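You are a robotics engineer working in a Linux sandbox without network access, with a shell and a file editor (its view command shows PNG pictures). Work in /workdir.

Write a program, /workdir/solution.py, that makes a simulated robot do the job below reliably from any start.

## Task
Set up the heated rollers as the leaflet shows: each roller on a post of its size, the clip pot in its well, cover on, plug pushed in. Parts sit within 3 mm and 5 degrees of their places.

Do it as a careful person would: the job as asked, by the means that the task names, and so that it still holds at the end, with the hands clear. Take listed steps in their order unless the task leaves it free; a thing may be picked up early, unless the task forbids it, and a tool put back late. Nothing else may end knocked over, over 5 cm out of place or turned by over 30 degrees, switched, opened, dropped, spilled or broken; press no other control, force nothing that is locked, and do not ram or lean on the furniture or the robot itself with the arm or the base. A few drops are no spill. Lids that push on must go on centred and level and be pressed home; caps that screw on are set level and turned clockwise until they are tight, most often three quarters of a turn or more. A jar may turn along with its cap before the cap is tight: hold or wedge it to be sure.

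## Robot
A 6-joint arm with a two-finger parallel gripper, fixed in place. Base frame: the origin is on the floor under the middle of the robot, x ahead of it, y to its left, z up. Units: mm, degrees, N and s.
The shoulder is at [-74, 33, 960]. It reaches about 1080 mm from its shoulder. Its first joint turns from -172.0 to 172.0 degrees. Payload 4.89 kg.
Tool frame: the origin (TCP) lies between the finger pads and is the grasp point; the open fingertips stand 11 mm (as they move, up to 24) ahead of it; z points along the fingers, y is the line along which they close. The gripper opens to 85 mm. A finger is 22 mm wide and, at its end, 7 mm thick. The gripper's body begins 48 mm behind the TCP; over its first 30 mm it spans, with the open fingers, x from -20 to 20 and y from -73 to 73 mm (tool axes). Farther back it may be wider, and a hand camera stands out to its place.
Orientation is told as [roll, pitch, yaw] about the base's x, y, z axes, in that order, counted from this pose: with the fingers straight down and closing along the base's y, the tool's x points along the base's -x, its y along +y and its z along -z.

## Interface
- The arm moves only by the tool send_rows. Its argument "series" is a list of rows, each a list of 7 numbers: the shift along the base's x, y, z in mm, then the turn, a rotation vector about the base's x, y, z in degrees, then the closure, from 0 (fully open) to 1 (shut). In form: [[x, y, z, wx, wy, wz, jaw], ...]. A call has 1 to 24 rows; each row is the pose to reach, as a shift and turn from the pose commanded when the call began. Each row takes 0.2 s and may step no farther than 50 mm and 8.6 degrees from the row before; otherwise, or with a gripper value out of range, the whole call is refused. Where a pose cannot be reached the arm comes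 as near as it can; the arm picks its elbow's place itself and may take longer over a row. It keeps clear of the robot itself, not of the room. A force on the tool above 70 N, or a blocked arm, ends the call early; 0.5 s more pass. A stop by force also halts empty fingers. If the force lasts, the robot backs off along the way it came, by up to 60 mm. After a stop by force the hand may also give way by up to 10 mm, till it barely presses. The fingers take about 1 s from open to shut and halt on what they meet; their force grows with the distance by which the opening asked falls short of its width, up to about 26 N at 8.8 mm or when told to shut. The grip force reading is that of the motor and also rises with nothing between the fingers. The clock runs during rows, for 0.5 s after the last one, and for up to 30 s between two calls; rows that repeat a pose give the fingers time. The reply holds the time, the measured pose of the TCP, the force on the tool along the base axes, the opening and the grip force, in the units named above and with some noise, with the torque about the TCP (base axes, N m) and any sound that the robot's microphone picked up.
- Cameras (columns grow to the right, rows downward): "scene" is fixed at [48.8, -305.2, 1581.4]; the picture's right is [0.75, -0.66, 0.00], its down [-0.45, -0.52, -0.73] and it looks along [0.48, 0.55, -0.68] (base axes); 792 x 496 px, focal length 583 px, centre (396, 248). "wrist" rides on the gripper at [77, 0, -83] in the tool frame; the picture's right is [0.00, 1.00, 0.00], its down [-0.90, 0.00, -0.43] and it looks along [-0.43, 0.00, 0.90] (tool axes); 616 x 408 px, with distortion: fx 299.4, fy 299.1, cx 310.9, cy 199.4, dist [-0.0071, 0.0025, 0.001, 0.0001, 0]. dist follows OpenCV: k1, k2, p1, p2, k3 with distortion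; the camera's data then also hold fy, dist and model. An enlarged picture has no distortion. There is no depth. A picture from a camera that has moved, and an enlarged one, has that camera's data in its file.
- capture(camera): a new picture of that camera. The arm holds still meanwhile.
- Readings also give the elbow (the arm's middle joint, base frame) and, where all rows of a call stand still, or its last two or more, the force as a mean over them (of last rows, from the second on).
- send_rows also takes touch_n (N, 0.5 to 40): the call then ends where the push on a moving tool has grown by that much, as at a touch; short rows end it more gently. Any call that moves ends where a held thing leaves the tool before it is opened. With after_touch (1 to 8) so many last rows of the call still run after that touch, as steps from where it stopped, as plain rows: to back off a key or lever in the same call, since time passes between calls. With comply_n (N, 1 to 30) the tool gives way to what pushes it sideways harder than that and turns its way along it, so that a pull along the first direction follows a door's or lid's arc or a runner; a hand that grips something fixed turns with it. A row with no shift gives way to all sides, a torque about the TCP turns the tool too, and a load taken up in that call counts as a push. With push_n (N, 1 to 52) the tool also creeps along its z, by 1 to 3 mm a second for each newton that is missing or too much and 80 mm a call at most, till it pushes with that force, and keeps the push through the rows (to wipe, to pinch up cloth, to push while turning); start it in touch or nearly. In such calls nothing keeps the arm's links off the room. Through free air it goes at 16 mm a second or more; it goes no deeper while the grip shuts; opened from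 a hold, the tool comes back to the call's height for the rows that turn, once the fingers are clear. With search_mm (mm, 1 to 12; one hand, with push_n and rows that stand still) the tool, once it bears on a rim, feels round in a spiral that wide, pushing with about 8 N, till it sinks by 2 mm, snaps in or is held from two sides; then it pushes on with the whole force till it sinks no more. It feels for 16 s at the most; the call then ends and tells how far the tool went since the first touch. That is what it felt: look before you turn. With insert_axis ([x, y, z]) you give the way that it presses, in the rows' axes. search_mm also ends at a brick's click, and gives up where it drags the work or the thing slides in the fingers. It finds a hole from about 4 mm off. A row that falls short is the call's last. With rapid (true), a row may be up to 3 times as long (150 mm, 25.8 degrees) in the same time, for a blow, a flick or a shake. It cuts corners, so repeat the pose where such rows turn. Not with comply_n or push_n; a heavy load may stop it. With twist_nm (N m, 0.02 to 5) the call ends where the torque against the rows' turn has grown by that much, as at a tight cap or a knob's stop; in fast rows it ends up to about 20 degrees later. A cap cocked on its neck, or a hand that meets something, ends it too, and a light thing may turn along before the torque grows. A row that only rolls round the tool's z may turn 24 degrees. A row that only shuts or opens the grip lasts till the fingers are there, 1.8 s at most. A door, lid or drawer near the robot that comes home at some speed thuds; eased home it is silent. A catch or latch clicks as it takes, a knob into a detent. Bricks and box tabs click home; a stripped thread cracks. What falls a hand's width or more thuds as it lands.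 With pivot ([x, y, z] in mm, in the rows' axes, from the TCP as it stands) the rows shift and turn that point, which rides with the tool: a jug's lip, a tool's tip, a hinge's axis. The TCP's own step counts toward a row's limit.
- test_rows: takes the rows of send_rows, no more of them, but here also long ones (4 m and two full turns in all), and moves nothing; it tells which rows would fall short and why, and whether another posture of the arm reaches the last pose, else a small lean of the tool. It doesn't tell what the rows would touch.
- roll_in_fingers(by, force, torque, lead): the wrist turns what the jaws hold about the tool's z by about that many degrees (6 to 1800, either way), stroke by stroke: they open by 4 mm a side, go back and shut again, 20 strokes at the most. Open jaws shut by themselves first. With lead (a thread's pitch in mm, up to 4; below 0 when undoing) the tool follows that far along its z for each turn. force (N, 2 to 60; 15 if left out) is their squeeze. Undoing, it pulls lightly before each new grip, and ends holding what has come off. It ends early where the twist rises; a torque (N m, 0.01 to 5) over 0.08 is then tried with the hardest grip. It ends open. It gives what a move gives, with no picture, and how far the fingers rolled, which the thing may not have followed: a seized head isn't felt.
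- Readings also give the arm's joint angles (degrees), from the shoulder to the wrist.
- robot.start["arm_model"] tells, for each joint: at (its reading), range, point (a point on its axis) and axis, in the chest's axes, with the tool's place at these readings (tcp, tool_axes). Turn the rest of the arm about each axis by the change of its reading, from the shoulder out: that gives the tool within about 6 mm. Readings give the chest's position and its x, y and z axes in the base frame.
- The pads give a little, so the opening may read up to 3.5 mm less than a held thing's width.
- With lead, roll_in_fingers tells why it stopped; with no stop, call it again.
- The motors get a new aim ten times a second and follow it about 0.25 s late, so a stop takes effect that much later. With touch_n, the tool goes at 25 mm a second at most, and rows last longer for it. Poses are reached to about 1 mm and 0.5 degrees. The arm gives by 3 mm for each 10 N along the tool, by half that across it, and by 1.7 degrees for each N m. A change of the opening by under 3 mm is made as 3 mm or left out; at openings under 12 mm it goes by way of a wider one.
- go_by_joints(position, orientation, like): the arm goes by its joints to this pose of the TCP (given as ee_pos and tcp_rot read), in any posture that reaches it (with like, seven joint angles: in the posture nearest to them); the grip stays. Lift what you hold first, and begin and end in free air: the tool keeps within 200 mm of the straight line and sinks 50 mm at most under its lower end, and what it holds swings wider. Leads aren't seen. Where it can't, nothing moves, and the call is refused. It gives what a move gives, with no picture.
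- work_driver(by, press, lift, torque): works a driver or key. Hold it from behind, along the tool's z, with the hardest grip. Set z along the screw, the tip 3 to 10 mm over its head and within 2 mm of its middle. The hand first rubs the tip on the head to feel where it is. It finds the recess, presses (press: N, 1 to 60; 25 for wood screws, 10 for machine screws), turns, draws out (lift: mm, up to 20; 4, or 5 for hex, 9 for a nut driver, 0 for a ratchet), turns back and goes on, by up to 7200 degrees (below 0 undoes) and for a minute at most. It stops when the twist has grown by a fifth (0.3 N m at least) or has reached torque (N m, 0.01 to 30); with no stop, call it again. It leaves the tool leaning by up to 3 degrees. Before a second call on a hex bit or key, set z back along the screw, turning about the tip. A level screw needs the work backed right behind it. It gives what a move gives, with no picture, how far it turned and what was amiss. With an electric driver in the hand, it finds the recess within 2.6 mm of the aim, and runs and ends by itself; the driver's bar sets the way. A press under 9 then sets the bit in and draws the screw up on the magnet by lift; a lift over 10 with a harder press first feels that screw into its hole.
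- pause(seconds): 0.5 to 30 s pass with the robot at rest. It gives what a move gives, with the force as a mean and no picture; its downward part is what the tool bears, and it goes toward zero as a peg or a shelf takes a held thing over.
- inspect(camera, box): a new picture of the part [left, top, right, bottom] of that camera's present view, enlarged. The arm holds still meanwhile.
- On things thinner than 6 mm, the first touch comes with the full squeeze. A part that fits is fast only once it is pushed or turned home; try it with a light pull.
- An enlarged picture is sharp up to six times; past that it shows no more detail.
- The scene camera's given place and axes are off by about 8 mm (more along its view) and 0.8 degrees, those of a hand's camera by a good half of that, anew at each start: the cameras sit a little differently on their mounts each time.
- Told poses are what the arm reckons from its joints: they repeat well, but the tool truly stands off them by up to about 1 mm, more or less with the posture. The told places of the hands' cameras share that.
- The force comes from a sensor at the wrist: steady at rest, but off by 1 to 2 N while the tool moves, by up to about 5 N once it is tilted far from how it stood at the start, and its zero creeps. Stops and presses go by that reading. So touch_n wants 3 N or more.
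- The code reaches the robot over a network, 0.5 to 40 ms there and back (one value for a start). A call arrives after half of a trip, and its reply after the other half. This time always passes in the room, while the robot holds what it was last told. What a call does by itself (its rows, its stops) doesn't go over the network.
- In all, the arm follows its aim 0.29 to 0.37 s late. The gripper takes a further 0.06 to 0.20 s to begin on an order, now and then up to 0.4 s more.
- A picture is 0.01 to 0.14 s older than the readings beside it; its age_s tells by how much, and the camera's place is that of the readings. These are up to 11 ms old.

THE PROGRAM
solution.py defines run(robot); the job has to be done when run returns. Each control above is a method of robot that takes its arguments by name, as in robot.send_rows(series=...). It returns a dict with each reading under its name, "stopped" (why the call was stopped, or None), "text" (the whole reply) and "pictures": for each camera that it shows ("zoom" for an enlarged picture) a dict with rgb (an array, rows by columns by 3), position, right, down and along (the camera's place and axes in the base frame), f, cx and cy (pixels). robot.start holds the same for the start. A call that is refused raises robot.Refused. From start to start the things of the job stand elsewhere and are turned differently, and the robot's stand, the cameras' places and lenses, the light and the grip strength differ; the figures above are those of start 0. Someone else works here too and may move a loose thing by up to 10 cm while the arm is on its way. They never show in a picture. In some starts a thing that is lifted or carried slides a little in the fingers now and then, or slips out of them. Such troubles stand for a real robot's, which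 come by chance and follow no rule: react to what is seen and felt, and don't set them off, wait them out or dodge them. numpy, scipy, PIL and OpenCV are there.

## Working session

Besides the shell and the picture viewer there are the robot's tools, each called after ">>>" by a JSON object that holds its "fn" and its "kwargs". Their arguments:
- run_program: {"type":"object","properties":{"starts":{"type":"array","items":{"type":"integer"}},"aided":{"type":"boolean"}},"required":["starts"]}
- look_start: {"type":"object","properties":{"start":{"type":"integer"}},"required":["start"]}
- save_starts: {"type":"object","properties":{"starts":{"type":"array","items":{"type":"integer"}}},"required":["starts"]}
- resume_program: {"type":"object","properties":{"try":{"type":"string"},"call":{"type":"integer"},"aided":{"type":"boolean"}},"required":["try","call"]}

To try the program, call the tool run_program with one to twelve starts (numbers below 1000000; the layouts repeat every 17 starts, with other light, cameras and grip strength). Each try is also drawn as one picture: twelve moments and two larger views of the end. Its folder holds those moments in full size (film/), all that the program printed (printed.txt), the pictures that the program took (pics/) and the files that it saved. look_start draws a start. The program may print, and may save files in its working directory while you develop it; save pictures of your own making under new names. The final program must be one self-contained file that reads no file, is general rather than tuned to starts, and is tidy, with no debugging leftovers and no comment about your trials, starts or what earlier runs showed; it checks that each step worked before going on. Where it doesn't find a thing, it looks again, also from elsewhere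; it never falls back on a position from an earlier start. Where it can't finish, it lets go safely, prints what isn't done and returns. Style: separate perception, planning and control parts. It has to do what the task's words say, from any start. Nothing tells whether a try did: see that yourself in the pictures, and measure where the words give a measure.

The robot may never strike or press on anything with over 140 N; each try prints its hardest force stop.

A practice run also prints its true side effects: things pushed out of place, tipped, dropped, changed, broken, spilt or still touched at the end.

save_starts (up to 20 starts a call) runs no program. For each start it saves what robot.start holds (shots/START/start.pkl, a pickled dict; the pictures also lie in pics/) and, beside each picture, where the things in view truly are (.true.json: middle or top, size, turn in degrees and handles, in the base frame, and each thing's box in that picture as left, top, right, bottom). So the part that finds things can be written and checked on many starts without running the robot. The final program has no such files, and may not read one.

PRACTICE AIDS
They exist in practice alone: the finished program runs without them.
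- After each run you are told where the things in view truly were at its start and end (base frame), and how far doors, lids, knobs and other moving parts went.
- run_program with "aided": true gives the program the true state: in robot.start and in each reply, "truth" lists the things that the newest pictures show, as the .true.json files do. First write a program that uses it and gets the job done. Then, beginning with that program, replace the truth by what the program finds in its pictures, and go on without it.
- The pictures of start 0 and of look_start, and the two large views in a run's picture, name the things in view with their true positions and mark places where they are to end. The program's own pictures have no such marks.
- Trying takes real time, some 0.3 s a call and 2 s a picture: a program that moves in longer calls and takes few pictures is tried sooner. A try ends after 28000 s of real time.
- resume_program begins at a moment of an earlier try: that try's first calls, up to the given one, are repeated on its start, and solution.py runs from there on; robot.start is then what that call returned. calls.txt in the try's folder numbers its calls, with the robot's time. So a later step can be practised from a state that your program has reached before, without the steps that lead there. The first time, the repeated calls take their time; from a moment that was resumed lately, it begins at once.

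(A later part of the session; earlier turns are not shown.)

>>> {"fn": "run_program", "kwargs": {"starts": [171,173,175,176,177,179,180,181,182,183,185,186], "aided": true}}

```text
start 171: the program ran to its end; ended at 351 s after 219 calls; force stops 0; side effects: none; picture: runs/012_start171/film.png
truly, at the start (base frame, mm): large hair roller middle [716.0, 453.0, 779.0], turned -52.0 degrees; large hair roller middle [682.0, 358.0, 779.0], turned -90.0 degrees; large hair roller middle [550.0, 291.0, 779.0], turned -90.0 degrees; large hair roller middle [616.0, 291.0, 779.0], turned -90.0 degrees; medium hair roller middle [452.0, 412.0, 771.0], turned 99.0 degrees; medium hair roller middle [616.0, 224.0, 779.0], turned -90.0 degrees; medium hair roller middle [682.0, 224.0, 779.0], turned -90.0 degrees; medium hair roller middle [616.0, 358.0, 779.0], turned -90.0 degrees; small hair roller middle [527.0, 341.0, 779.0], turned -46.0 degrees; small hair roller middle [550.0, 224.0, 779.0], turned -90.0 degrees; small hair roller middle [740.0, 341.0, 779.0], turned -150.0 degrees; small hair roller middle [682.0, 291.0, 779.0], turned -90.0 degrees; clip pot middle [742.0, 200.0, 778.0], turned 93.0 degrees; roller cover middle [605.0, -380.0, 791.0], turned -7.0 degrees; heater plug middle [754.0, -210.0, 748.0], turned 90.0 degrees; roller heater middle [605.0, 10.0, 793.0], turned -90.0 degrees
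truly, at the end (base frame, mm): large hair roller middle [651.0, 123.0, 829.0], turned -82.0 degrees; large hair roller middle [651.0, 67.0, 829.0], turned -120.0 degrees; large hair roller middle [651.0, 11.0, 829.0], turned -120.0 degrees; large hair roller middle [651.0, -45.0, 829.0], turned -90.0 degrees; medium hair roller middle [602.0, 123.0, 829.0], turned 54.0 degrees; medium hair roller middle [602.0, 67.0, 829.0], turned -105.0 degrees; medium hair roller middle [602.0, -45.0, 829.0], turned -90.0 degrees; medium hair roller middle [602.0, 11.0, 829.0], turned -135.0 degrees; small hair roller middle [557.0, -45.0, 829.0], turned -76.0 degrees; small hair roller middle [557.0, 124.0, 829.0], turned -105.0 degrees; clip pot middle [605.0, -98.0, 820.0], turned 63.0 degrees; roller cover middle [605.0, 9.0, 841.0], turned 90.0 degrees; heater plug middle [635.0, -144.0, 764.0], turned 1.0 degrees; roller heater middle [605.0, 10.0, 793.0], turned -90.0 degrees; heater cord middle [871.0, -251.0, 772.0]; roller leaflet middle [942.0, 20.0, 873.0], turned -80.0 degrees
Done: rollers and pot seated, cover on, plug in.

start 173: the program ran to its end; ended at 372 s after 233 calls; force stops 0; side effects: none; picture: runs/012_start173/film.png
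truly, at the start (base frame, mm): large hair roller middle [701.0, 528.0, 779.0], turned 11.0 degrees; large hair roller middle [632.0, 659.0, 779.0], turned -90.0 degrees; large hair roller middle [500.0, 592.0, 779.0], turned -90.0 degrees; large hair roller middle [566.0, 592.0, 779.0], turned -90.0 degrees; medium hair roller middle [409.0, 734.0, 771.0], turned -130.0 degrees; medium hair roller middle [566.0, 525.0, 779.0], turned -90.0 degrees; medium hair roller middle [647.0, 561.0, 779.0], turned 172.0 degrees; medium hair roller middle [566.0, 659.0, 779.0], turned -90.0 degrees; small hair roller middle [500.0, 659.0, 779.0], turned -90.0 degrees; small hair roller middle [500.0, 525.0, 779.0], turned -90.0 degrees; small hair roller middle [616.0, 752.0, 779.0], turned 4.0 degrees; small hair roller middle [554.0, 473.0, 775.0], turned -89.0 degrees; clip pot middle [705.0, 596.0, 778.0], turned 176.0 degrees; roller cover middle [507.0, -74.0, 791.0], turned 8.0 degrees; heater plug middle [703.0, 90.0, 748.0], turned 90.0 degrees; roller heater middle [555.0, 310.0, 793.0], turned -90.0 degrees
truly, at the end (base frame, mm): large hair roller middle [601.0, 312.0, 829.0], turned -1.0 degrees; large hair roller middle [600.0, 423.0, 829.0], turned -105.0 degrees; large hair roller middle [601.0, 368.0, 829.0], turned -120.0 degrees; large hair roller middle [601.0, 256.0, 829.0], turned -90.0 degrees; medium hair roller middle [551.0, 367.0, 829.0], turned -160.0 degrees; medium hair roller middle [552.0, 256.0, 829.0], turned -105.0 degrees; medium hair roller middle [551.0, 423.0, 829.0], turned 157.0 degrees; medium hair roller middle [552.0, 311.0, 829.0], turned -120.0 degrees; small hair roller middle [507.0, 312.0, 829.0], turned -120.0 degrees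; small hair roller middle [507.0, 256.0, 829.0], turned -105.0 degrees; small hair roller middle [506.0, 368.0, 829.0], turned -11.0 degrees; small hair roller middle [507.0, 423.0, 829.0], turned -30.0 degrees; clip pot middle [555.0, 203.0, 820.0], turned 152.0 degrees; roller cover middle [554.0, 311.0, 841.0], turned 90.0 degrees; heater plug middle [585.0, 157.0, 764.0], turned 1.0 degrees; roller heater middle [555.0, 310.0, 793.0], turned -90.0 degrees
Done: rollers and pot seated, cover on, plug in.

start 175: the program ran to its end; ended at 555 s after 328 calls; force stops 0; side effects: none; picture: runs/012_start175/film.png
truly, at the start (base frame, mm): large hair roller middle [576.0, 571.0, 779.0], turned 141.0 degrees; large hair roller middle [632.0, 508.0, 779.0], turned -90.0 degrees; large hair roller middle [500.0, 441.0, 779.0], turned -90.0 degrees; large hair roller middle [566.0, 441.0, 779.0], turned -90.0 degrees; medium hair roller middle [315.0, 571.0, 771.0], turned 84.0 degrees; medium hair roller middle [566.0, 374.0, 779.0], turned -90.0 degrees; medium hair roller middle [632.0, 374.0, 779.0], turned -90.0 degrees; medium hair roller middle [566.0, 508.0, 779.0], turned -90.0 degrees; small hair roller middle [500.0, 508.0, 779.0], turned -90.0 degrees; small hair roller middle [493.0, 389.0, 779.0], turned -156.0 degrees; small hair roller middle [691.0, 570.0, 779.0], turned -134.0 degrees; small hair roller middle [655.0, 437.0, 779.0], turned 129.0 degrees; clip pot middle [704.0, 491.0, 778.0], turned -93.0 degrees; roller cover middle [627.0, -190.0, 791.0], turned 8.0 degrees; heater plug middle [704.0, -60.0, 748.0], turned 90.0 degrees; roller heater middle [555.0, 160.0, 793.0], turned -90.0 degrees
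truly, at the end (base frame, mm): large hair roller middle [601.0, 105.0, 829.0], turned 101.0 degrees; large hair roller middle [601.0, 161.0, 829.0], turned -135.0 degrees; large hair roller middle [601.0, 273.0, 829.0], turned -75.0 degrees; large hair roller middle [601.0, 217.0, 829.0], turned -120.0 degrees; medium hair roller middle [552.0, 217.0, 829.0], turned 24.0 degrees; medium hair roller middle [551.0, 105.0, 829.0], turned -120.0 degrees; medium hair roller middle [552.0, 273.0, 829.0], turned -105.0 degrees; medium hair roller middle [552.0, 161.0, 829.0], turned -120.0 degrees; small hair roller middle [508.0, 161.0, 829.0], turned -132.0 degrees; small hair roller middle [507.0, 105.0, 829.0], turned 174.0 degrees; small hair roller middle [507.0, 273.0, 829.0], turned -111.0 degrees; small hair roller middle [507.0, 217.0, 829.0], turned 114.0 degrees; clip pot middle [555.0, 52.0, 820.0], turned -139.0 degrees; roller cover middle [555.0, 161.0, 841.0], turned 90.0 degrees; heater plug middle [585.0, 7.0, 764.0], turned 1.0 degrees; roller heater middle [555.0, 160.0, 793.0], turned -90.0 degrees
Looking again: things about the part were moved.
Looking again: no small roller can be taken.
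Done: rollers and pot seated, cover on, plug in.

start 176: the program ran to its end; ended at 421 s after 256 calls; force stops 0; side effects: none; picture: runs/012_start176/film.png
truly, at the start (base frame, mm): large hair roller middle [688.0, 561.0, 779.0], turned -91.0 degrees; large hair roller middle [644.0, 483.0, 779.0], turned -71.0 degrees; large hair roller middle [499.0, 433.0, 779.0], turned -90.0 degrees; large hair roller middle [565.0, 432.0, 779.0], turned -90.0 degrees; medium hair roller middle [476.0, 583.0, 779.0], turned -31.0 degrees; medium hair roller middle [564.0, 365.0, 779.0], turned -90.0 degrees; medium hair roller middle [625.0, 378.0, 779.0], turned 48.0 degrees; medium hair roller middle [565.0, 499.0, 779.0], turned -90.0 degrees; small hair roller middle [499.0, 500.0, 779.0], turned -90.0 degrees; small hair roller middle [498.0, 366.0, 779.0], turned -90.0 degrees; small hair roller middle [563.0, 555.0, 779.0], turned 19.0 degrees; small hair roller middle [631.0, 432.0, 779.0], turned -90.0 degrees; clip pot middle [752.0, 340.0, 774.0], turned -94.0 degrees; roller cover middle [493.0, -182.0, 791.0], turned 105.0 degrees; heater plug middle [704.0, -60.0, 748.0], turned 90.0 degrees; roller board middle [604.0, 466.0, 744.0], turned -90.0 degrees
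truly, at the end (base frame, mm): large hair roller middle [601.0, 162.0, 829.0], turned -120.0 degrees; large hair roller middle [601.0, 274.0, 829.0], turned -56.0 degrees; large hair roller middle [601.0, 218.0, 829.0], turned -120.0 degrees; large hair roller middle [601.0, 106.0, 829.0], turned -90.0 degrees; medium hair roller middle [552.0, 217.0, 829.0], turned -60.0 degrees; medium hair roller middle [553.0, 105.0, 829.0], turned -90.0 degrees; medium hair roller middle [552.0, 273.0, 829.0], turned 63.0 degrees; medium hair roller middle [552.0, 161.0, 829.0], turned -126.0 degrees; small hair roller middle [507.0, 274.0, 829.0], turned -105.0 degrees; small hair roller middle [507.0, 106.0, 829.0], turned -105.0 degrees; small hair roller middle [507.0, 218.0, 829.0], turned -12.0 degrees; small hair roller middle [507.0, 161.0, 829.0], turned -120.0 degrees; clip pot middle [556.0, 52.0, 820.0], turned -123.0 degrees; roller cover middle [555.0, 161.0, 841.0], turned -90.0 degrees; heater plug middle [586.0, 7.0, 764.0], turned 1.0 degrees; roller heater middle [555.0, 160.0, 793.0], turned -90.0 degrees
Looking again: a move ended early (stopped in row 3: the held thing left the tool; the commanded pose is now the measured one).
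Done: rollers and pot seated, cover on, plug in.

start 177: the program ran to its end; ended at 466 s after 266 calls; force stops 0; side effects: none; picture: runs/012_start177/film.png
truly, at the start (base frame, mm): large hair roller middle [669.0, -72.0, 779.0], turned -143.0 degrees; large hair roller middle [682.0, -141.0, 779.0], turned -90.0 degrees; large hair roller middle [538.0, -195.0, 779.0], turned 103.0 degrees; large hair roller middle [616.0, -208.0, 779.0], turned -90.0 degrees; medium hair roller middle [467.0, -105.0, 771.0], turned 61.0 degrees; medium hair roller middle [603.0, -322.0, 776.0], turned -85.0 degrees; medium hair roller middle [707.0, -292.0, 779.0], turned -173.0 degrees; medium hair roller middle [600.0, -262.0, 779.0], turned -9.0 degrees; small hair roller middle [610.0, -153.0, 779.0], turned -50.0 degrees; small hair roller middle [530.0, -276.0, 779.0], turned -3.0 degrees; small hair roller middle [749.0, -50.0, 779.0], turned 172.0 degrees; small hair roller middle [559.0, -326.0, 775.0], turned -103.0 degrees; clip pot middle [750.0, -200.0, 778.0], turned 65.0 degrees; roller cover middle [671.0, -838.0, 791.0], turned 178.0 degrees; heater plug middle [754.0, -710.0, 748.0], turned 90.0 degrees; roller board middle [655.0, -175.0, 744.0], turned -90.0 degrees
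truly, at the end (base frame, mm): large hair roller middle [652.0, -489.0, 829.0], turned -173.0 degrees; large hair roller middle [651.0, -544.0, 829.0], turned -90.0 degrees; large hair roller middle [651.0, -432.0, 829.0], turned 88.0 degrees; large hair roller middle [651.0, -377.0, 829.0], turned -75.0 degrees; medium hair roller middle [602.0, -489.0, 829.0], turned 46.0 degrees; medium hair roller middle [603.0, -377.0, 829.0], turned -102.0 degrees; medium hair roller middle [602.0, -545.0, 829.0], turned -172.0 degrees; medium hair roller middle [603.0, -433.0, 829.0], turned -24.0 degrees; small hair roller middle [558.0, -545.0, 829.0], turned -80.0 degrees; small hair roller middle [558.0, -489.0, 829.0], turned -19.0 degrees; small hair roller middle [558.0, -432.0, 829.0], turned 126.0 degrees; small hair roller middle [557.0, -376.0, 829.0], turned -42.0 degrees; clip pot middle [605.0, -598.0, 820.0], turned 20.0 degrees; roller cover middle [605.0, -490.0, 841.0], turned 90.0 degrees; heater plug middle [744.0, -693.0, 748.0], turned 90.0 degrees; roller heater middle [605.0, -490.0, 793.0], turned -90.0 degrees
Looking again: there is no free way for the hand.
Looking again: there is no free way for the hand.
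Looking again: there is no free way for the hand.
Looking again: there is no free way for the hand.
Looking again: there is no free way for the hand.
Looking again: there is no free way for the hand.
Looking again: there is no free way for the hand.
Not done, as too many steps failed: plug.

start 179: the program ran to its end; ended at 392 s after 236 calls; force stops 0; side effects: none; picture: runs/012_start179/film.png
truly, at the start (base frame, mm): large hair roller middle [765.0, 442.0, 779.0], turned -162.0 degrees; large hair roller middle [708.0, 353.0, 779.0], turned 164.0 degrees; large hair roller middle [540.0, 294.0, 779.0], turned 44.0 degrees; large hair roller middle [616.0, 292.0, 779.0], turned -90.0 degrees; medium hair roller middle [371.0, 410.0, 771.0], turned 56.0 degrees; medium hair roller middle [616.0, 225.0, 779.0], turned -90.0 degrees; medium hair roller middle [692.0, 212.0, 779.0], turned 21.0 degrees; medium hair roller middle [616.0, 359.0, 779.0], turned -90.0 degrees; small hair roller middle [550.0, 359.0, 779.0], turned -90.0 degrees; small hair roller middle [550.0, 225.0, 779.0], turned -90.0 degrees; small hair roller middle [680.0, 497.0, 752.0], turned 1.0 degrees; small hair roller middle [667.0, 277.0, 779.0], turned 149.0 degrees; clip pot middle [546.0, 458.0, 778.0], turned -176.0 degrees; roller cover middle [607.0, -377.0, 791.0], turned 12.0 degrees; heater plug middle [754.0, -210.0, 748.0], turned 90.0 degrees; roller heater middle [605.0, 10.0, 793.0], turned -90.0 degrees
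truly, at the end (base frame, mm): large hair roller middle [651.0, 68.0, 829.0], turned 168.0 degrees; large hair roller middle [651.0, 123.0, 829.0], turned 134.0 degrees; large hair roller middle [651.0, 11.0, 829.0], turned 14.0 degrees; large hair roller middle [651.0, -44.0, 829.0], turned -90.0 degrees; medium hair roller middle [601.0, 67.0, 829.0], turned 12.0 degrees; medium hair roller middle [602.0, 12.0, 829.0], turned -120.0 degrees; medium hair roller middle [602.0, -45.0, 829.0], turned 20.0 degrees; medium hair roller middle [602.0, 124.0, 829.0], turned -119.0 degrees; small hair roller middle [557.0, -45.0, 829.0], turned -119.0 degrees; small hair roller middle [557.0, 124.0, 829.0], turned -45.0 degrees; clip pot middle [605.0, -98.0, 820.0], turned 124.0 degrees; roller cover middle [604.0, 11.0, 841.0], turned 90.0 degrees; heater plug middle [635.0, -143.0, 764.0], turned 0.0 degrees; roller heater middle [605.0, 10.0, 793.0], turned -90.0 degrees; heater cord middle [871.0, -250.0, 772.0]
Done: rollers and pot seated, cover on, plug in.

start 180: the program ran to its end; ended at 392 s after 243 calls; force stops 0; side effects: none; picture: runs/012_start180/film.png
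truly, at the start (base frame, mm): large hair roller middle [699.0, 701.0, 779.0], turned 16.0 degrees; large hair roller middle [632.0, 659.0, 779.0], turned -90.0 degrees; large hair roller middle [500.0, 592.0, 779.0], turned -90.0 degrees; large hair roller middle [562.0, 611.0, 779.0], turned -91.0 degrees; medium hair roller middle [498.0, 740.0, 779.0], turned 52.0 degrees; medium hair roller middle [576.0, 496.0, 779.0], turned 49.0 degrees; medium hair roller middle [632.0, 525.0, 779.0], turned -90.0 degrees; medium hair roller middle [566.0, 659.0, 779.0], turned -90.0 degrees; small hair roller middle [500.0, 659.0, 779.0], turned -90.0 degrees; small hair roller middle [512.0, 517.0, 779.0], turned 174.0 degrees; small hair roller middle [684.0, 623.0, 779.0], turned 126.0 degrees; small hair roller middle [632.0, 592.0, 779.0], turned -90.0 degrees; clip pot middle [746.0, 474.0, 774.0], turned 180.0 degrees; roller cover middle [502.0, -15.0, 791.0], turned 75.0 degrees; heater plug middle [703.0, 90.0, 748.0], turned 90.0 degrees; roller heater middle [555.0, 310.0, 793.0], turned -90.0 degrees
truly, at the end (base frame, mm): large hair roller middle [600.0, 424.0, 829.0], turned -44.0 degrees; large hair roller middle [601.0, 255.0, 829.0], turned -89.0 degrees; large hair roller middle [601.0, 312.0, 829.0], turned -120.0 degrees; large hair roller middle [601.0, 368.0, 829.0], turned -90.0 degrees; medium hair roller middle [552.0, 368.0, 829.0], turned 22.0 degrees; medium hair roller middle [552.0, 424.0, 829.0], turned 64.0 degrees; medium hair roller middle [552.0, 311.0, 829.0], turned -105.0 degrees; medium hair roller middle [551.0, 256.0, 829.0], turned -90.0 degrees; small hair roller middle [507.0, 423.0, 829.0], turned -105.0 degrees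; small hair roller middle [507.0, 367.0, 829.0], turned 159.0 degrees; small hair roller middle [506.0, 311.0, 829.0], turned 110.0 degrees; small hair roller middle [506.0, 255.0, 829.0], turned -105.0 degrees; clip pot middle [555.0, 202.0, 820.0], turned -166.0 degrees; roller cover middle [555.0, 311.0, 841.0], turned 90.0 degrees; heater plug middle [585.0, 157.0, 764.0], turned 1.0 degrees; roller heater middle [555.0, 310.0, 793.0], turned -90.0 degrees
Looking again: a large roller is not where it was seen.
Done: rollers and pot seated, cover on, plug in.

start 181: the program ran to its end; ended at 534 s after 299 calls; force stops 0; side effects: none; picture: runs/012_start181/film.png
truly, at the start (base frame, mm): large hair roller middle [732.0, 534.0, 779.0], turned -37.0 degrees; large hair roller middle [632.0, 558.0, 779.0], turned -90.0 degrees; large hair roller middle [500.0, 491.0, 779.0], turned -90.0 degrees; large hair roller middle [566.0, 491.0, 779.0], turned -90.0 degrees; medium hair roller middle [500.0, 625.0, 779.0], turned -90.0 degrees; medium hair roller middle [566.0, 424.0, 779.0], turned -90.0 degrees; medium hair roller middle [632.0, 424.0, 779.0], turned -90.0 degrees; medium hair roller middle [566.0, 558.0, 779.0], turned -90.0 degrees; small hair roller middle [500.0, 558.0, 779.0], turned -90.0 degrees; small hair roller middle [506.0, 442.0, 779.0], turned -10.0 degrees; small hair roller middle [660.0, 698.0, 752.0], turned -177.0 degrees; small hair roller middle [632.0, 491.0, 779.0], turned -90.0 degrees; clip pot middle [696.0, 405.0, 778.0], turned -102.0 degrees; roller cover middle [543.0, -189.0, 791.0], turned 3.0 degrees; heater plug middle [704.0, -10.0, 748.0], turned 90.0 degrees; roller heater middle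 [555.0, 210.0, 793.0], turned -90.0 degrees
truly, at the end (base frame, mm): large hair roller middle [601.0, 156.0, 829.0], turned -37.0 degrees; large hair roller middle [601.0, 211.0, 829.0], turned -120.0 degrees; large hair roller middle [600.0, 323.0, 829.0], turned -90.0 degrees; large hair roller middle [601.0, 267.0, 829.0], turned -120.0 degrees; medium hair roller middle [552.0, 267.0, 829.0], turned -120.0 degrees; medium hair roller middle [551.0, 155.0, 829.0], turned -90.0 degrees; medium hair roller middle [552.0, 212.0, 829.0], turned -120.0 degrees; medium hair roller middle [551.0, 323.0, 829.0], turned -120.0 degrees; small hair roller middle [507.0, 211.0, 829.0], turned -120.0 degrees; small hair roller middle [507.0, 266.0, 829.0], turned -25.0 degrees; small hair roller middle [507.0, 323.0, 829.0], turned -33.0 degrees; small hair roller middle [507.0, 155.0, 829.0], turned -105.0 degrees; clip pot middle [555.0, 102.0, 820.0], turned -136.0 degrees; roller cover middle [555.0, 211.0, 841.0], turned 90.0 degrees; heater plug middle [585.0, 56.0, 764.0], turned 1.0 degrees; roller heater middle [555.0, 210.0, 793.0], turned -90.0 degrees
Looking again: a move ended early (stopped in row 3: the held thing left the tool; the commanded pose is now the measured one).
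Done: rollers and pot seated, cover on, plug in.

start 182: the program ran to its end; ended at 418 s after 250 calls; force stops 0; side effects: none; picture: runs/012_start182/film.png
truly, at the start (base frame, mm): large hair roller middle [283.0, 692.0, 779.0], turned 12.0 degrees; large hair roller middle [370.0, 665.0, 779.0], turned -45.0 degrees; large hair roller middle [304.0, 559.0, 779.0], turned 23.0 degrees; large hair roller middle [383.0, 566.0, 779.0], turned 39.0 degrees; medium hair roller middle [221.0, 630.0, 779.0], turned 27.0 degrees; medium hair roller middle [454.0, 581.0, 779.0], turned -143.0 degrees; medium hair roller middle [499.0, 537.0, 776.0], turned -151.0 degrees; medium hair roller middle [324.0, 618.0, 779.0], turned -45.0 degrees; small hair roller middle [409.0, 495.0, 779.0], turned 116.0 degrees; small hair roller middle [341.0, 427.0, 752.0], turned -41.0 degrees; small hair roller middle [409.0, 697.0, 779.0], turned -94.0 degrees; small hair roller middle [419.0, 640.0, 779.0], turned 63.0 degrees; clip pot middle [371.0, 782.0, 778.0], turned -54.0 degrees; roller cover middle [780.0, 90.0, 791.0], turned -141.0 degrees; heater plug middle [823.0, 314.0, 748.0], turned 135.0 degrees; roller heater middle [562.0, 364.0, 793.0], turned -45.0 degrees
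truly, at the end (base frame, mm): large hair roller middle [554.0, 438.0, 829.0], turned -17.0 degrees; large hair roller middle [594.0, 398.0, 829.0], turned -75.0 degrees; large hair roller middle [634.0, 359.0, 829.0], turned 8.0 degrees; large hair roller middle [514.0, 477.0, 829.0], turned 24.0 degrees; medium hair roller middle [559.0, 363.0, 829.0], turned -17.0 degrees; medium hair roller middle [520.0, 402.0, 829.0], turned -158.0 degrees; medium hair roller middle [480.0, 442.0, 829.0], turned -74.0 degrees; medium hair roller middle [599.0, 324.0, 829.0], turned -45.0 degrees; small hair roller middle [488.0, 371.0, 829.0], turned 101.0 degrees; small hair roller middle [448.0, 410.0, 829.0], turned 80.0 degrees; small hair roller middle [527.0, 331.0, 829.0], turned -122.0 degrees; small hair roller middle [568.0, 292.0, 829.0], turned 48.0 degrees; clip pot middle [638.0, 289.0, 820.0], turned -128.0 degrees; roller cover middle [562.0, 365.0, 841.0], turned 135.0 degrees; heater plug middle [693.0, 278.0, 764.0], turned 46.0 degrees; roller heater middle [562.0, 365.0, 793.0], turned -45.0 degrees
Looking again: the fingers did not close on the medium roller.
Done: rollers and pot seated, cover on, plug in.

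start 183: the program ran to its end; ended at 399 s after 244 calls; force stops 0; side effects: none; picture: runs/012_start183/film.png
truly, at the start (base frame, mm): large hair roller middle [783.0, 690.0, 779.0], turned -49.0 degrees; large hair roller middle [682.0, 608.0, 779.0], turned -90.0 degrees; large hair roller middle [550.0, 542.0, 779.0], turned -90.0 degrees; large hair roller middle [616.0, 541.0, 779.0], turned -90.0 degrees; medium hair roller middle [587.0, 677.0, 779.0], turned 69.0 degrees; medium hair roller middle [632.0, 446.0, 779.0], turned 61.0 degrees; medium hair roller middle [696.0, 451.0, 779.0], turned -155.0 degrees; medium hair roller middle [628.0, 600.0, 779.0], turned 43.0 degrees; small hair roller middle [565.0, 604.0, 779.0], turned 36.0 degrees; small hair roller middle [557.0, 423.0, 775.0], turned 96.0 degrees; small hair roller middle [648.0, 709.0, 779.0], turned 137.0 degrees; small hair roller middle [666.0, 506.0, 779.0], turned 155.0 degrees; clip pot middle [763.0, 531.0, 778.0], turned 6.0 degrees; roller cover middle [541.0, -124.0, 791.0], turned 29.0 degrees; heater plug middle [754.0, 40.0, 748.0], turned 90.0 degrees; roller heater middle [605.0, 260.0, 793.0], turned -90.0 degrees
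truly, at the end (base frame, mm): large hair roller middle [651.0, 373.0, 829.0], turned -109.0 degrees; large hair roller middle [651.0, 205.0, 829.0], turned -105.0 degrees; large hair roller middle [651.0, 261.0, 829.0], turned -90.0 degrees; large hair roller middle [651.0, 317.0, 829.0], turned -90.0 degrees; medium hair roller middle [602.0, 317.0, 829.0], turned 39.0 degrees; medium hair roller middle [602.0, 373.0, 829.0], turned 76.0 degrees; medium hair roller middle [602.0, 261.0, 829.0], turned -162.0 degrees; medium hair roller middle [602.0, 205.0, 829.0], turned 44.0 degrees; small hair roller middle [557.0, 205.0, 829.0], turned 21.0 degrees; small hair roller middle [557.0, 373.0, 829.0], turned 162.0 degrees; small hair roller middle [556.0, 317.0, 829.0], turned 122.0 degrees; small hair roller middle [557.0, 261.0, 829.0], turned 140.0 degrees; clip pot middle [605.0, 151.0, 820.0], turned -24.0 degrees; roller cover middle [605.0, 261.0, 841.0], turned 90.0 degrees; heater plug middle [636.0, 106.0, 764.0], turned 1.0 degrees; roller heater middle [605.0, 260.0, 793.0], turned -90.0 degrees
Looking again: a large roller is not where it was seen.
Done: rollers and pot seated, cover on, plug in.

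start 185: the program ran to its end; ended at 450 s after 269 calls; force stops 0; side effects: none; picture: runs/012_start185/film.png
truly, at the start (base frame, mm): large hair roller middle [687.0, 795.0, 779.0], turned -22.0 degrees; large hair roller middle [673.0, 709.0, 779.0], turned -87.0 degrees; large hair roller middle [545.0, 634.0, 779.0], turned -87.0 degrees; large hair roller middle [611.0, 638.0, 779.0], turned -87.0 degrees; medium hair roller middle [417.0, 775.0, 771.0], turned -146.0 degrees; medium hair roller middle [614.0, 571.0, 779.0], turned -87.0 degrees; medium hair roller middle [669.0, 578.0, 779.0], turned 107.0 degrees; medium hair roller middle [607.0, 705.0, 779.0], turned -87.0 degrees; small hair roller middle [541.0, 701.0, 779.0], turned -87.0 degrees; small hair roller middle [557.0, 579.0, 779.0], turned 178.0 degrees; small hair roller middle [769.0, 679.0, 779.0], turned 85.0 degrees; small hair roller middle [677.0, 642.0, 779.0], turned -87.0 degrees; clip pot middle [781.0, 566.0, 778.0], turned -28.0 degrees; roller cover middle [604.0, -20.0, 791.0], turned -22.0 degrees; heater plug middle [754.0, 140.0, 748.0], turned 90.0 degrees; roller heater middle [605.0, 360.0, 793.0], turned -90.0 degrees
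truly, at the end (base frame, mm): large hair roller middle [651.0, 473.0, 829.0], turned -89.0 degrees; large hair roller middle [651.0, 418.0, 829.0], turned -132.0 degrees; large hair roller middle [652.0, 361.0, 829.0], turned -117.0 degrees; large hair roller middle [652.0, 305.0, 829.0], turned -132.0 degrees; medium hair roller middle [602.0, 417.0, 829.0], turned -177.0 degrees; medium hair roller middle [602.0, 361.0, 829.0], turned -108.0 degrees; medium hair roller middle [602.0, 473.0, 829.0], turned 91.0 degrees; medium hair roller middle [602.0, 306.0, 829.0], turned -87.0 degrees; small hair roller middle [557.0, 417.0, 829.0], turned -101.0 degrees; small hair roller middle [557.0, 305.0, 829.0], turned 163.0 degrees; small hair roller middle [557.0, 473.0, 829.0], turned 84.0 degrees; small hair roller middle [557.0, 361.0, 829.0], turned -102.0 degrees; clip pot middle [605.0, 253.0, 820.0], turned -10.0 degrees; roller cover middle [605.0, 361.0, 841.0], turned 90.0 degrees; heater plug middle [636.0, 206.0, 764.0], turned 1.0 degrees; roller heater middle [605.0, 360.0, 793.0], turned -90.0 degrees
Looking again: a large roller is not where it was seen.
Done: rollers and pot seated, cover on, plug in.

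start 186: the program ran to its end; ended at 746 s after 391 calls; force stops 0; side effects: none; picture: runs/012_start186/film.png
truly, at the start (base frame, mm): large hair roller middle [528.0, 847.0, 758.0], turned 5.0 degrees; large hair roller middle [616.0, 704.0, 779.0], turned 176.0 degrees; large hair roller middle [440.0, 620.0, 758.0], turned -98.0 degrees; large hair roller middle [566.0, 641.0, 779.0], turned -90.0 degrees; medium hair roller middle [418.0, 775.0, 771.0], turned 70.0 degrees; medium hair roller middle [566.0, 574.0, 779.0], turned -90.0 degrees; medium hair roller middle [632.0, 574.0, 779.0], turned -90.0 degrees; medium hair roller middle [551.0, 707.0, 779.0], turned 163.0 degrees; small hair roller middle [500.0, 708.0, 779.0], turned -90.0 degrees; small hair roller middle [503.0, 546.0, 779.0], turned -62.0 degrees; small hair roller middle [694.0, 500.0, 752.0], turned 178.0 degrees; small hair roller middle [650.0, 642.0, 779.0], turned 93.0 degrees; clip pot middle [720.0, 729.0, 778.0], turned -70.0 degrees; roller cover middle [571.0, -38.0, 791.0], turned -5.0 degrees; heater plug middle [704.0, 140.0, 748.0], turned 90.0 degrees
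truly, at the end (base frame, mm): large hair roller middle [597.0, 494.0, 829.0], turned 142.0 degrees; large hair roller middle [600.0, 382.0, 829.0], turned 148.0 degrees; large hair roller middle [598.0, 438.0, 829.0], turned 158.0 degrees; large hair roller middle [600.0, 326.0, 829.0], turned -89.0 degrees; medium hair roller middle [551.0, 381.0, 829.0], turned 42.0 degrees; medium hair roller middle [549.0, 437.0, 829.0], turned -103.0 degrees; medium hair roller middle [552.0, 325.0, 829.0], turned -104.0 degrees; medium hair roller middle [548.0, 493.0, 829.0], turned 148.0 degrees; small hair roller middle [507.0, 324.0, 829.0], turned -119.0 degrees; small hair roller middle [506.0, 380.0, 829.0], turned -86.0 degrees; small hair roller middle [503.0, 492.0, 829.0], turned -56.0 degrees; small hair roller middle [504.0, 436.0, 829.0], turned 91.0 degrees; clip pot middle [556.0, 272.0, 820.0], turned -99.0 degrees; roller cover middle [554.0, 380.0, 841.0], turned 91.0 degrees; heater plug middle [587.0, 228.0, 764.0], turned 2.0 degrees; roller heater middle [553.0, 381.0, 793.0], turned -89.0 degrees
Looking again: the plug does not snap in.
Done: rollers and pot seated, cover on, plug in.
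```

```bash
cd /workdir; python3 dev/dig.py 012
```

```text
012_start171 held 0.72/1.2 track_h 0.47/0.7 confirm 0.57/1.2 sight_t 0.91/0.7 cover_i 0.86/0.5 sight 0.60 plug 0.06/1.4 0.63/0.7 aside 0 search 0 slides [] stray [] real 608 cpu 25
012_start173 held 0.71/2.2 track_h 0.53/1.3 confirm 0.57/1.2 sight_t 0.94/1.2 cover_i 0.88/0.6 sight 0.61 plug 0.04/1.2 0.60/0.6 aside 0 search 0 slides [] stray [] real 695 cpu 22
012_start175 held 0.52/4.7 track_h 0.53/1.1 confirm 0.61/0.8 sight_t 0.44/1.3 cover_i 0.69/1.4 sight 0.64 plug 0.10/1.7 0.58/1.1 aside 0 search 1 slides [4.7, 3.3] stray [] real 907 cpu 44
       158.8 PRINT Looking again: things about the part were moved.
       411.0 PRINT Looking again: no small roller can be taken.
012_start176 held 0.55/3.3 track_h 0.58/0.8 confirm 0.58/1.0 sight_t 0.44/1.9 cover_i 0.13/3.0 sight 0.61 plug 0.12/1.6 0.60/0.6 aside 0 search 0 slides [3.3] stray [] real 742 cpu 26
       328.4 PRINT Looking again: a move ended early (stopped in row 3: the held thing left the tool; the commanded pose is now the measured one).
012_start177 held 0.70/2.1 track_h 0.71/1.3 confirm 0.67/1.7 sight_t 0.74/2.2 cover_i 0.97/2.3 sight 0.62 plug 0.10/0.4 0.13/0.4 0.15/1.5 0.12/0.6 0.13/0.9 0.13/0.7 0.13/1.2 0.13/0.9 aside 2 search 0 slides [] stray [] real 763 cpu 37
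       375.1 PRINT Looking again: there is no free way for the hand.
       414.7 PRINT Looking again: there is no free way for the hand.
       424.2 PRINT Looking again: there is no free way for the hand.
       433.3 PRINT Looking again: there is no free way for the hand.
       443.2 PRINT Looking again: there is no free way for the hand.
       452.5 PRINT Looking again: there is no free way for the hand.
       463.1 PRINT Looking again: there is no free way for the hand.
       465.6 PRINT Not done, as too many steps failed: plug.
012_start179 held 0.53/1.4 track_h 0.52/1.0 confirm 0.57/0.9 sight_t 0.93/0.9 cover_i 0.85/1.4 sight 0.67 plug 0.12/1.6 0.58/0.6 aside 1 search 0 slides [] stray [] real 645 cpu 25
012_start180 held 0.78/1.7 track_h 0.59/0.9 confirm 0.64/0.9 sight_t 0.91/1.0 cover_i 0.92/1.0 sight 0.57 plug 0.12/1.2 0.56/0.4 aside 0 search 0 slides [] stray [] real 678 cpu 24
        75.0 PRINT Looking again: a large roller is not where it was seen.
012_start181 held 0.58/4.4 track_h 0.55/1.2 confirm 0.65/1.1 sight_t 0.67/0.9 cover_i 0.88/0.9 sight 0.56 plug 0.12/1.4 0.60/1.7 aside 4 search 0 slides [4.4] stray [] real 849 cpu 34
       323.6 PRINT Looking again: a move ended early (stopped in row 3: the held thing left the tool; the commanded pose is now the measured one).
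012_start182 held 0.71/1.7 track_h 0.52/0.6 confirm 0.61/1.3 sight_t 0.78/0.7 cover_i 0.88/0.7 sight 0.62 plug 0.15/1.3 0.58/0.4 aside 1 search 0 slides [] stray [] real 701 cpu 27
       118.1 PRINT Looking again: the fingers did not close on the medium roller.
012_start183 held 0.71/1.3 track_h 0.55/0.8 confirm 0.59/0.9 sight_t 0.96/1.0 cover_i 0.84/0.7 sight 0.64 plug 0.08/1.5 0.60/1.0 aside 1 search 0 slides [] stray [] real 699 cpu 25
        54.8 PRINT Looking again: a large roller is not where it was seen.
012_start185 held 0.59/2.0 track_h 0.57/1.1 confirm 0.56/1.6 sight_t 0.57/0.9 cover_i 0.83/0.8 sight 0.57 plug 0.12/1.5 0.54/0.6 aside 1 search 2 slides [] stray [] real 827 cpu 23
       108.2 PRINT Looking again: a large roller is not where it was seen.
012_start186 held 0.60/5.4 track_h 0.10/7.6 confirm 0.62/1.3 sight_t 0.67/1.0 cover_i 0.73/0.5 sight 0.56 plug 0.04/0.9 0.10/1.4 0.58/0.8 aside 7 search 0 slides [5.4] stray [] real 1255 cpu 56
       695.5 PRINT Looking again: the plug does not snap in.
```

```bash
cd /workdir && ls && wc -l src/*.py && ls runs | tail -20
```

```text
dev
pics
runs
sheet.py
shots
solution.py
src
start0
truth_all.txt
    97 src/a_head.py
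   227 src/b_geometry.py
   380 src/c1_view.py
   123 src/c2_heater.py
   272 src/c3_parts.py
   123 src/c4_things.py
    94 src/d_arm.py
   126 src/e1_scene.py
   127 src/e2_grips.py
   211 src/e3_planner.py
    99 src/f_control.py
   297 src/g_scout.py
   253 src/h_job.py
  2429 total
010_start15
010_start5
011_start0
011_start14
011_start2
011_start4
011_start7
011_start8
012_start171
012_start173
012_start175
012_start176
012_start177
012_start179
012_start180
012_start181
012_start182
012_start183
012_start185
012_start186
```

```bash
cd /workdir && tail -80 runs/012_start177/log.txt | cut -c1-260
```

```text
 314.9    release, off [-0.2  0.1 -0.5] [-0.2  0.1  0. ]
 317.9 #48 confirm_part
 317.9    fit confirm_part [ 0.9  0.  -0.3] [-0.4 -0.6  0. ] share 0.77
 320.7 #49 sight_part
 320.7    sighted [ 0.2 -0.4  0. ] 0.68 err[ 1.1 -0.9  1.5] ttilt 0
 320.7 TAKE clip pot [-289.   146.5   38. ] home [109.   0.  80.] slant 0 tilt 0 cost 0.5
 325.0    send 16 {'touch_n': 6.0}  F [ 0.2  0.2 -0.3] [-289.4  146.2   64.2] 
 328.4    took 44.4
 332.3 #50 line_up
 332.3    fit held [-0.   0.3 -0.5] [-0.  -0.7 -0. ] share 0.81
 332.3    fit track_heater [0.2 0.3 0. ] [ 0.   0.  -0.1] share 0.86
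 337.1    send 13 {'touch_n': 7.0} stopped in row 13: the force on the tool changed by as much  F [0.3 0.  0.5] [108.7   0.  106.9] 
 337.1    release, off [ 0.3  0.5 -1.3] [ 0.2 -0.1 -0.2]
 339.5 #51 confirm_part
 339.5    fit confirm_part [-0.3  0.7  0.6] [-0.1  0.9 -0. ] share 0.68
 341.4 #52 find_cover
 343.9 #53 review_heater
 343.9    fit track_heater [-0.2  0.1  0. ] [ 0.  0. -0.] share 0.96
 346.9 #54 sight_thing
 346.9    fit sight_thing [ 1.7 -0.7 -0.5] [0.  0.  0.1] share 0.74
 346.9 TAKE cover [348.1  65.1  -0.1] home [ 0.   0.  49.5] slant 50 tilt 50 cost 10.5
 350.7    send 15 {'touch_n': 6.0}  F [-0.6  1.2 -0.4] [344.3  52.8 108.2] 
 353.9    took 15.9
 357.4 #55 line_up
 357.4    fit held [1.6 0.3 1.4] [-0.  -0.   0.1] share 0.79
 357.4    fit track_heater [-0.3  0.5  0. ] [ 0.  0. -0.] share 0.89
 360.7    send 6 {'touch_n': 7.0}  F [-0.4 -0.9  2.5] [-12.5  -0.1 159.6] 
 362.5    send 5 {'touch_n': 10.0} stopped in row 5: the force on the tool changed by as much a F [-0.4 -1.1  1.4] [-12.9  -0.5 159.6] 
 362.5    release, off [ 0.3 -0.2 -0. ] [-0.  -0.3  0.2]
 365.8 #56 put_cover_on
 365.8    fit cover_is_on [ 2.2  0.2 -0.5] [-0.  -0.   0.1] share 0.97
 372.1 #57 look_at_inlet
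 372.1    fit track_heater [ 0.7 -1.1  0. ] [0.  0.  0.3] share 0.90
 372.1    fit plug_is_in [ 0.2 -0.3  0. ] [ 0.   0.  -0.2] share 0.10
 375.1 #58 find_plug
 375.1 PRINT Looking again: there is no free way for the hand.
 381.1 #59 look_at_inlet
 381.1    fit track_heater [-0.4  0.3  0. ] [ 0.   0.  -0.4] share 0.88
 381.1    fit plug_is_in [-0.4 -0.1  0. ] [0. 0. 0.] share 0.13
 385.3 #60 find_plug
 393.2 #61 sight_thing
 393.2    fit sight_thing [-1.4  0.1 -1.7] [0.  0.  0.2] share 0.79
 393.2 TAKE plug [220.2 154.8   7.8] aside [225.  -40.    8.5] slant 30 tilt 30 cost 17.4
 397.3    send 8 {'touch_n': 6.0}  F [-0.4  0.7 -0.7] [220.  144.4  32.8] 
 399.8    took 24.1
 404.8    send 8 {'touch_n': 4.0} stopped in row 8: the force on the tool changed by as much a F [-0.1  0.6  0. ] [225.  -50.4  33. ] 
 404.8    release, off [ 0.1 -0.   0.5] [0.3 0.  0.2]
 410.6 #62 look_at_inlet
 410.6    fit track_heater [ 0.3 -0.1 -0. ] [0.  0.  0.3] share 0.81
 410.6    fit plug_is_in [-1.4  0.6 -0. ] [0.  0.  0.2] share 0.15
 412.5 #63 find_plug
 414.7 #64 find_plug
 414.7 PRINT Looking again: there is no free way for the hand.
 420.4 #65 look_at_inlet
 420.4    fit track_heater [-0.2  0.2  0. ] [ 0.   0.  -0.2] share 0.90
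 420.4    fit plug_is_in [-0.6 -0.1 -0. ] [0. 0. 0.] share 0.12
 424.2 #66 find_plug
 424.2 PRINT Looking again: there is no free way for the hand.
 429.9 #67 look_at_inlet
 429.9    fit track_heater [ 0.3 -0.5  0. ] [0.  0.  0.3] share 0.91
 429.9    fit plug_is_in [-0.9  0.2 -0. ] [0.  0.  0.1] share 0.13
 433.3 #68 find_plug
 433.3 PRINT Looking again: there is no free way for the hand.
 439.4 #69 look_at_inlet
 439.4    fit track_heater [-0.4  0.7  0. ] [ 0.   0.  -0.3] share 0.92
 439.4    fit plug_is_in [-0.7 -0.1  0. ] [0. 0. 0.] share 0.13
 443.2 #70 find_plug
 443.2 PRINT Looking again: there is no free way for the hand.
 449.1 #71 look_at_inlet
 449.1    fit track_heater [ 0.6 -0.4  0. ] [0.  0.  0.2] share 0.90
 449.1    fit plug_is_in [-1.2  0.  -0. ] [0.  0.  0.2] share 0.13
 452.5 #72 find_plug
 452.5 PRINT Looking again: there is no free way for the hand.
 459.3 #73 look_at_inlet
 459.3    fit track_heater [-0.6  0.2  0. ] [ 0.   0.  -0.2] share 0.86
 459.3    fit plug_is_in [-0.9 -0.2 -0. ] [0. 0. 0.] share 0.13
 463.1 #74 find_plug
 463.1 PRINT Looking again: there is no free way for the hand.
 465.6 PRINT Not done, as too many steps failed: plug.
 465.6 real 763 cpu 37
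```

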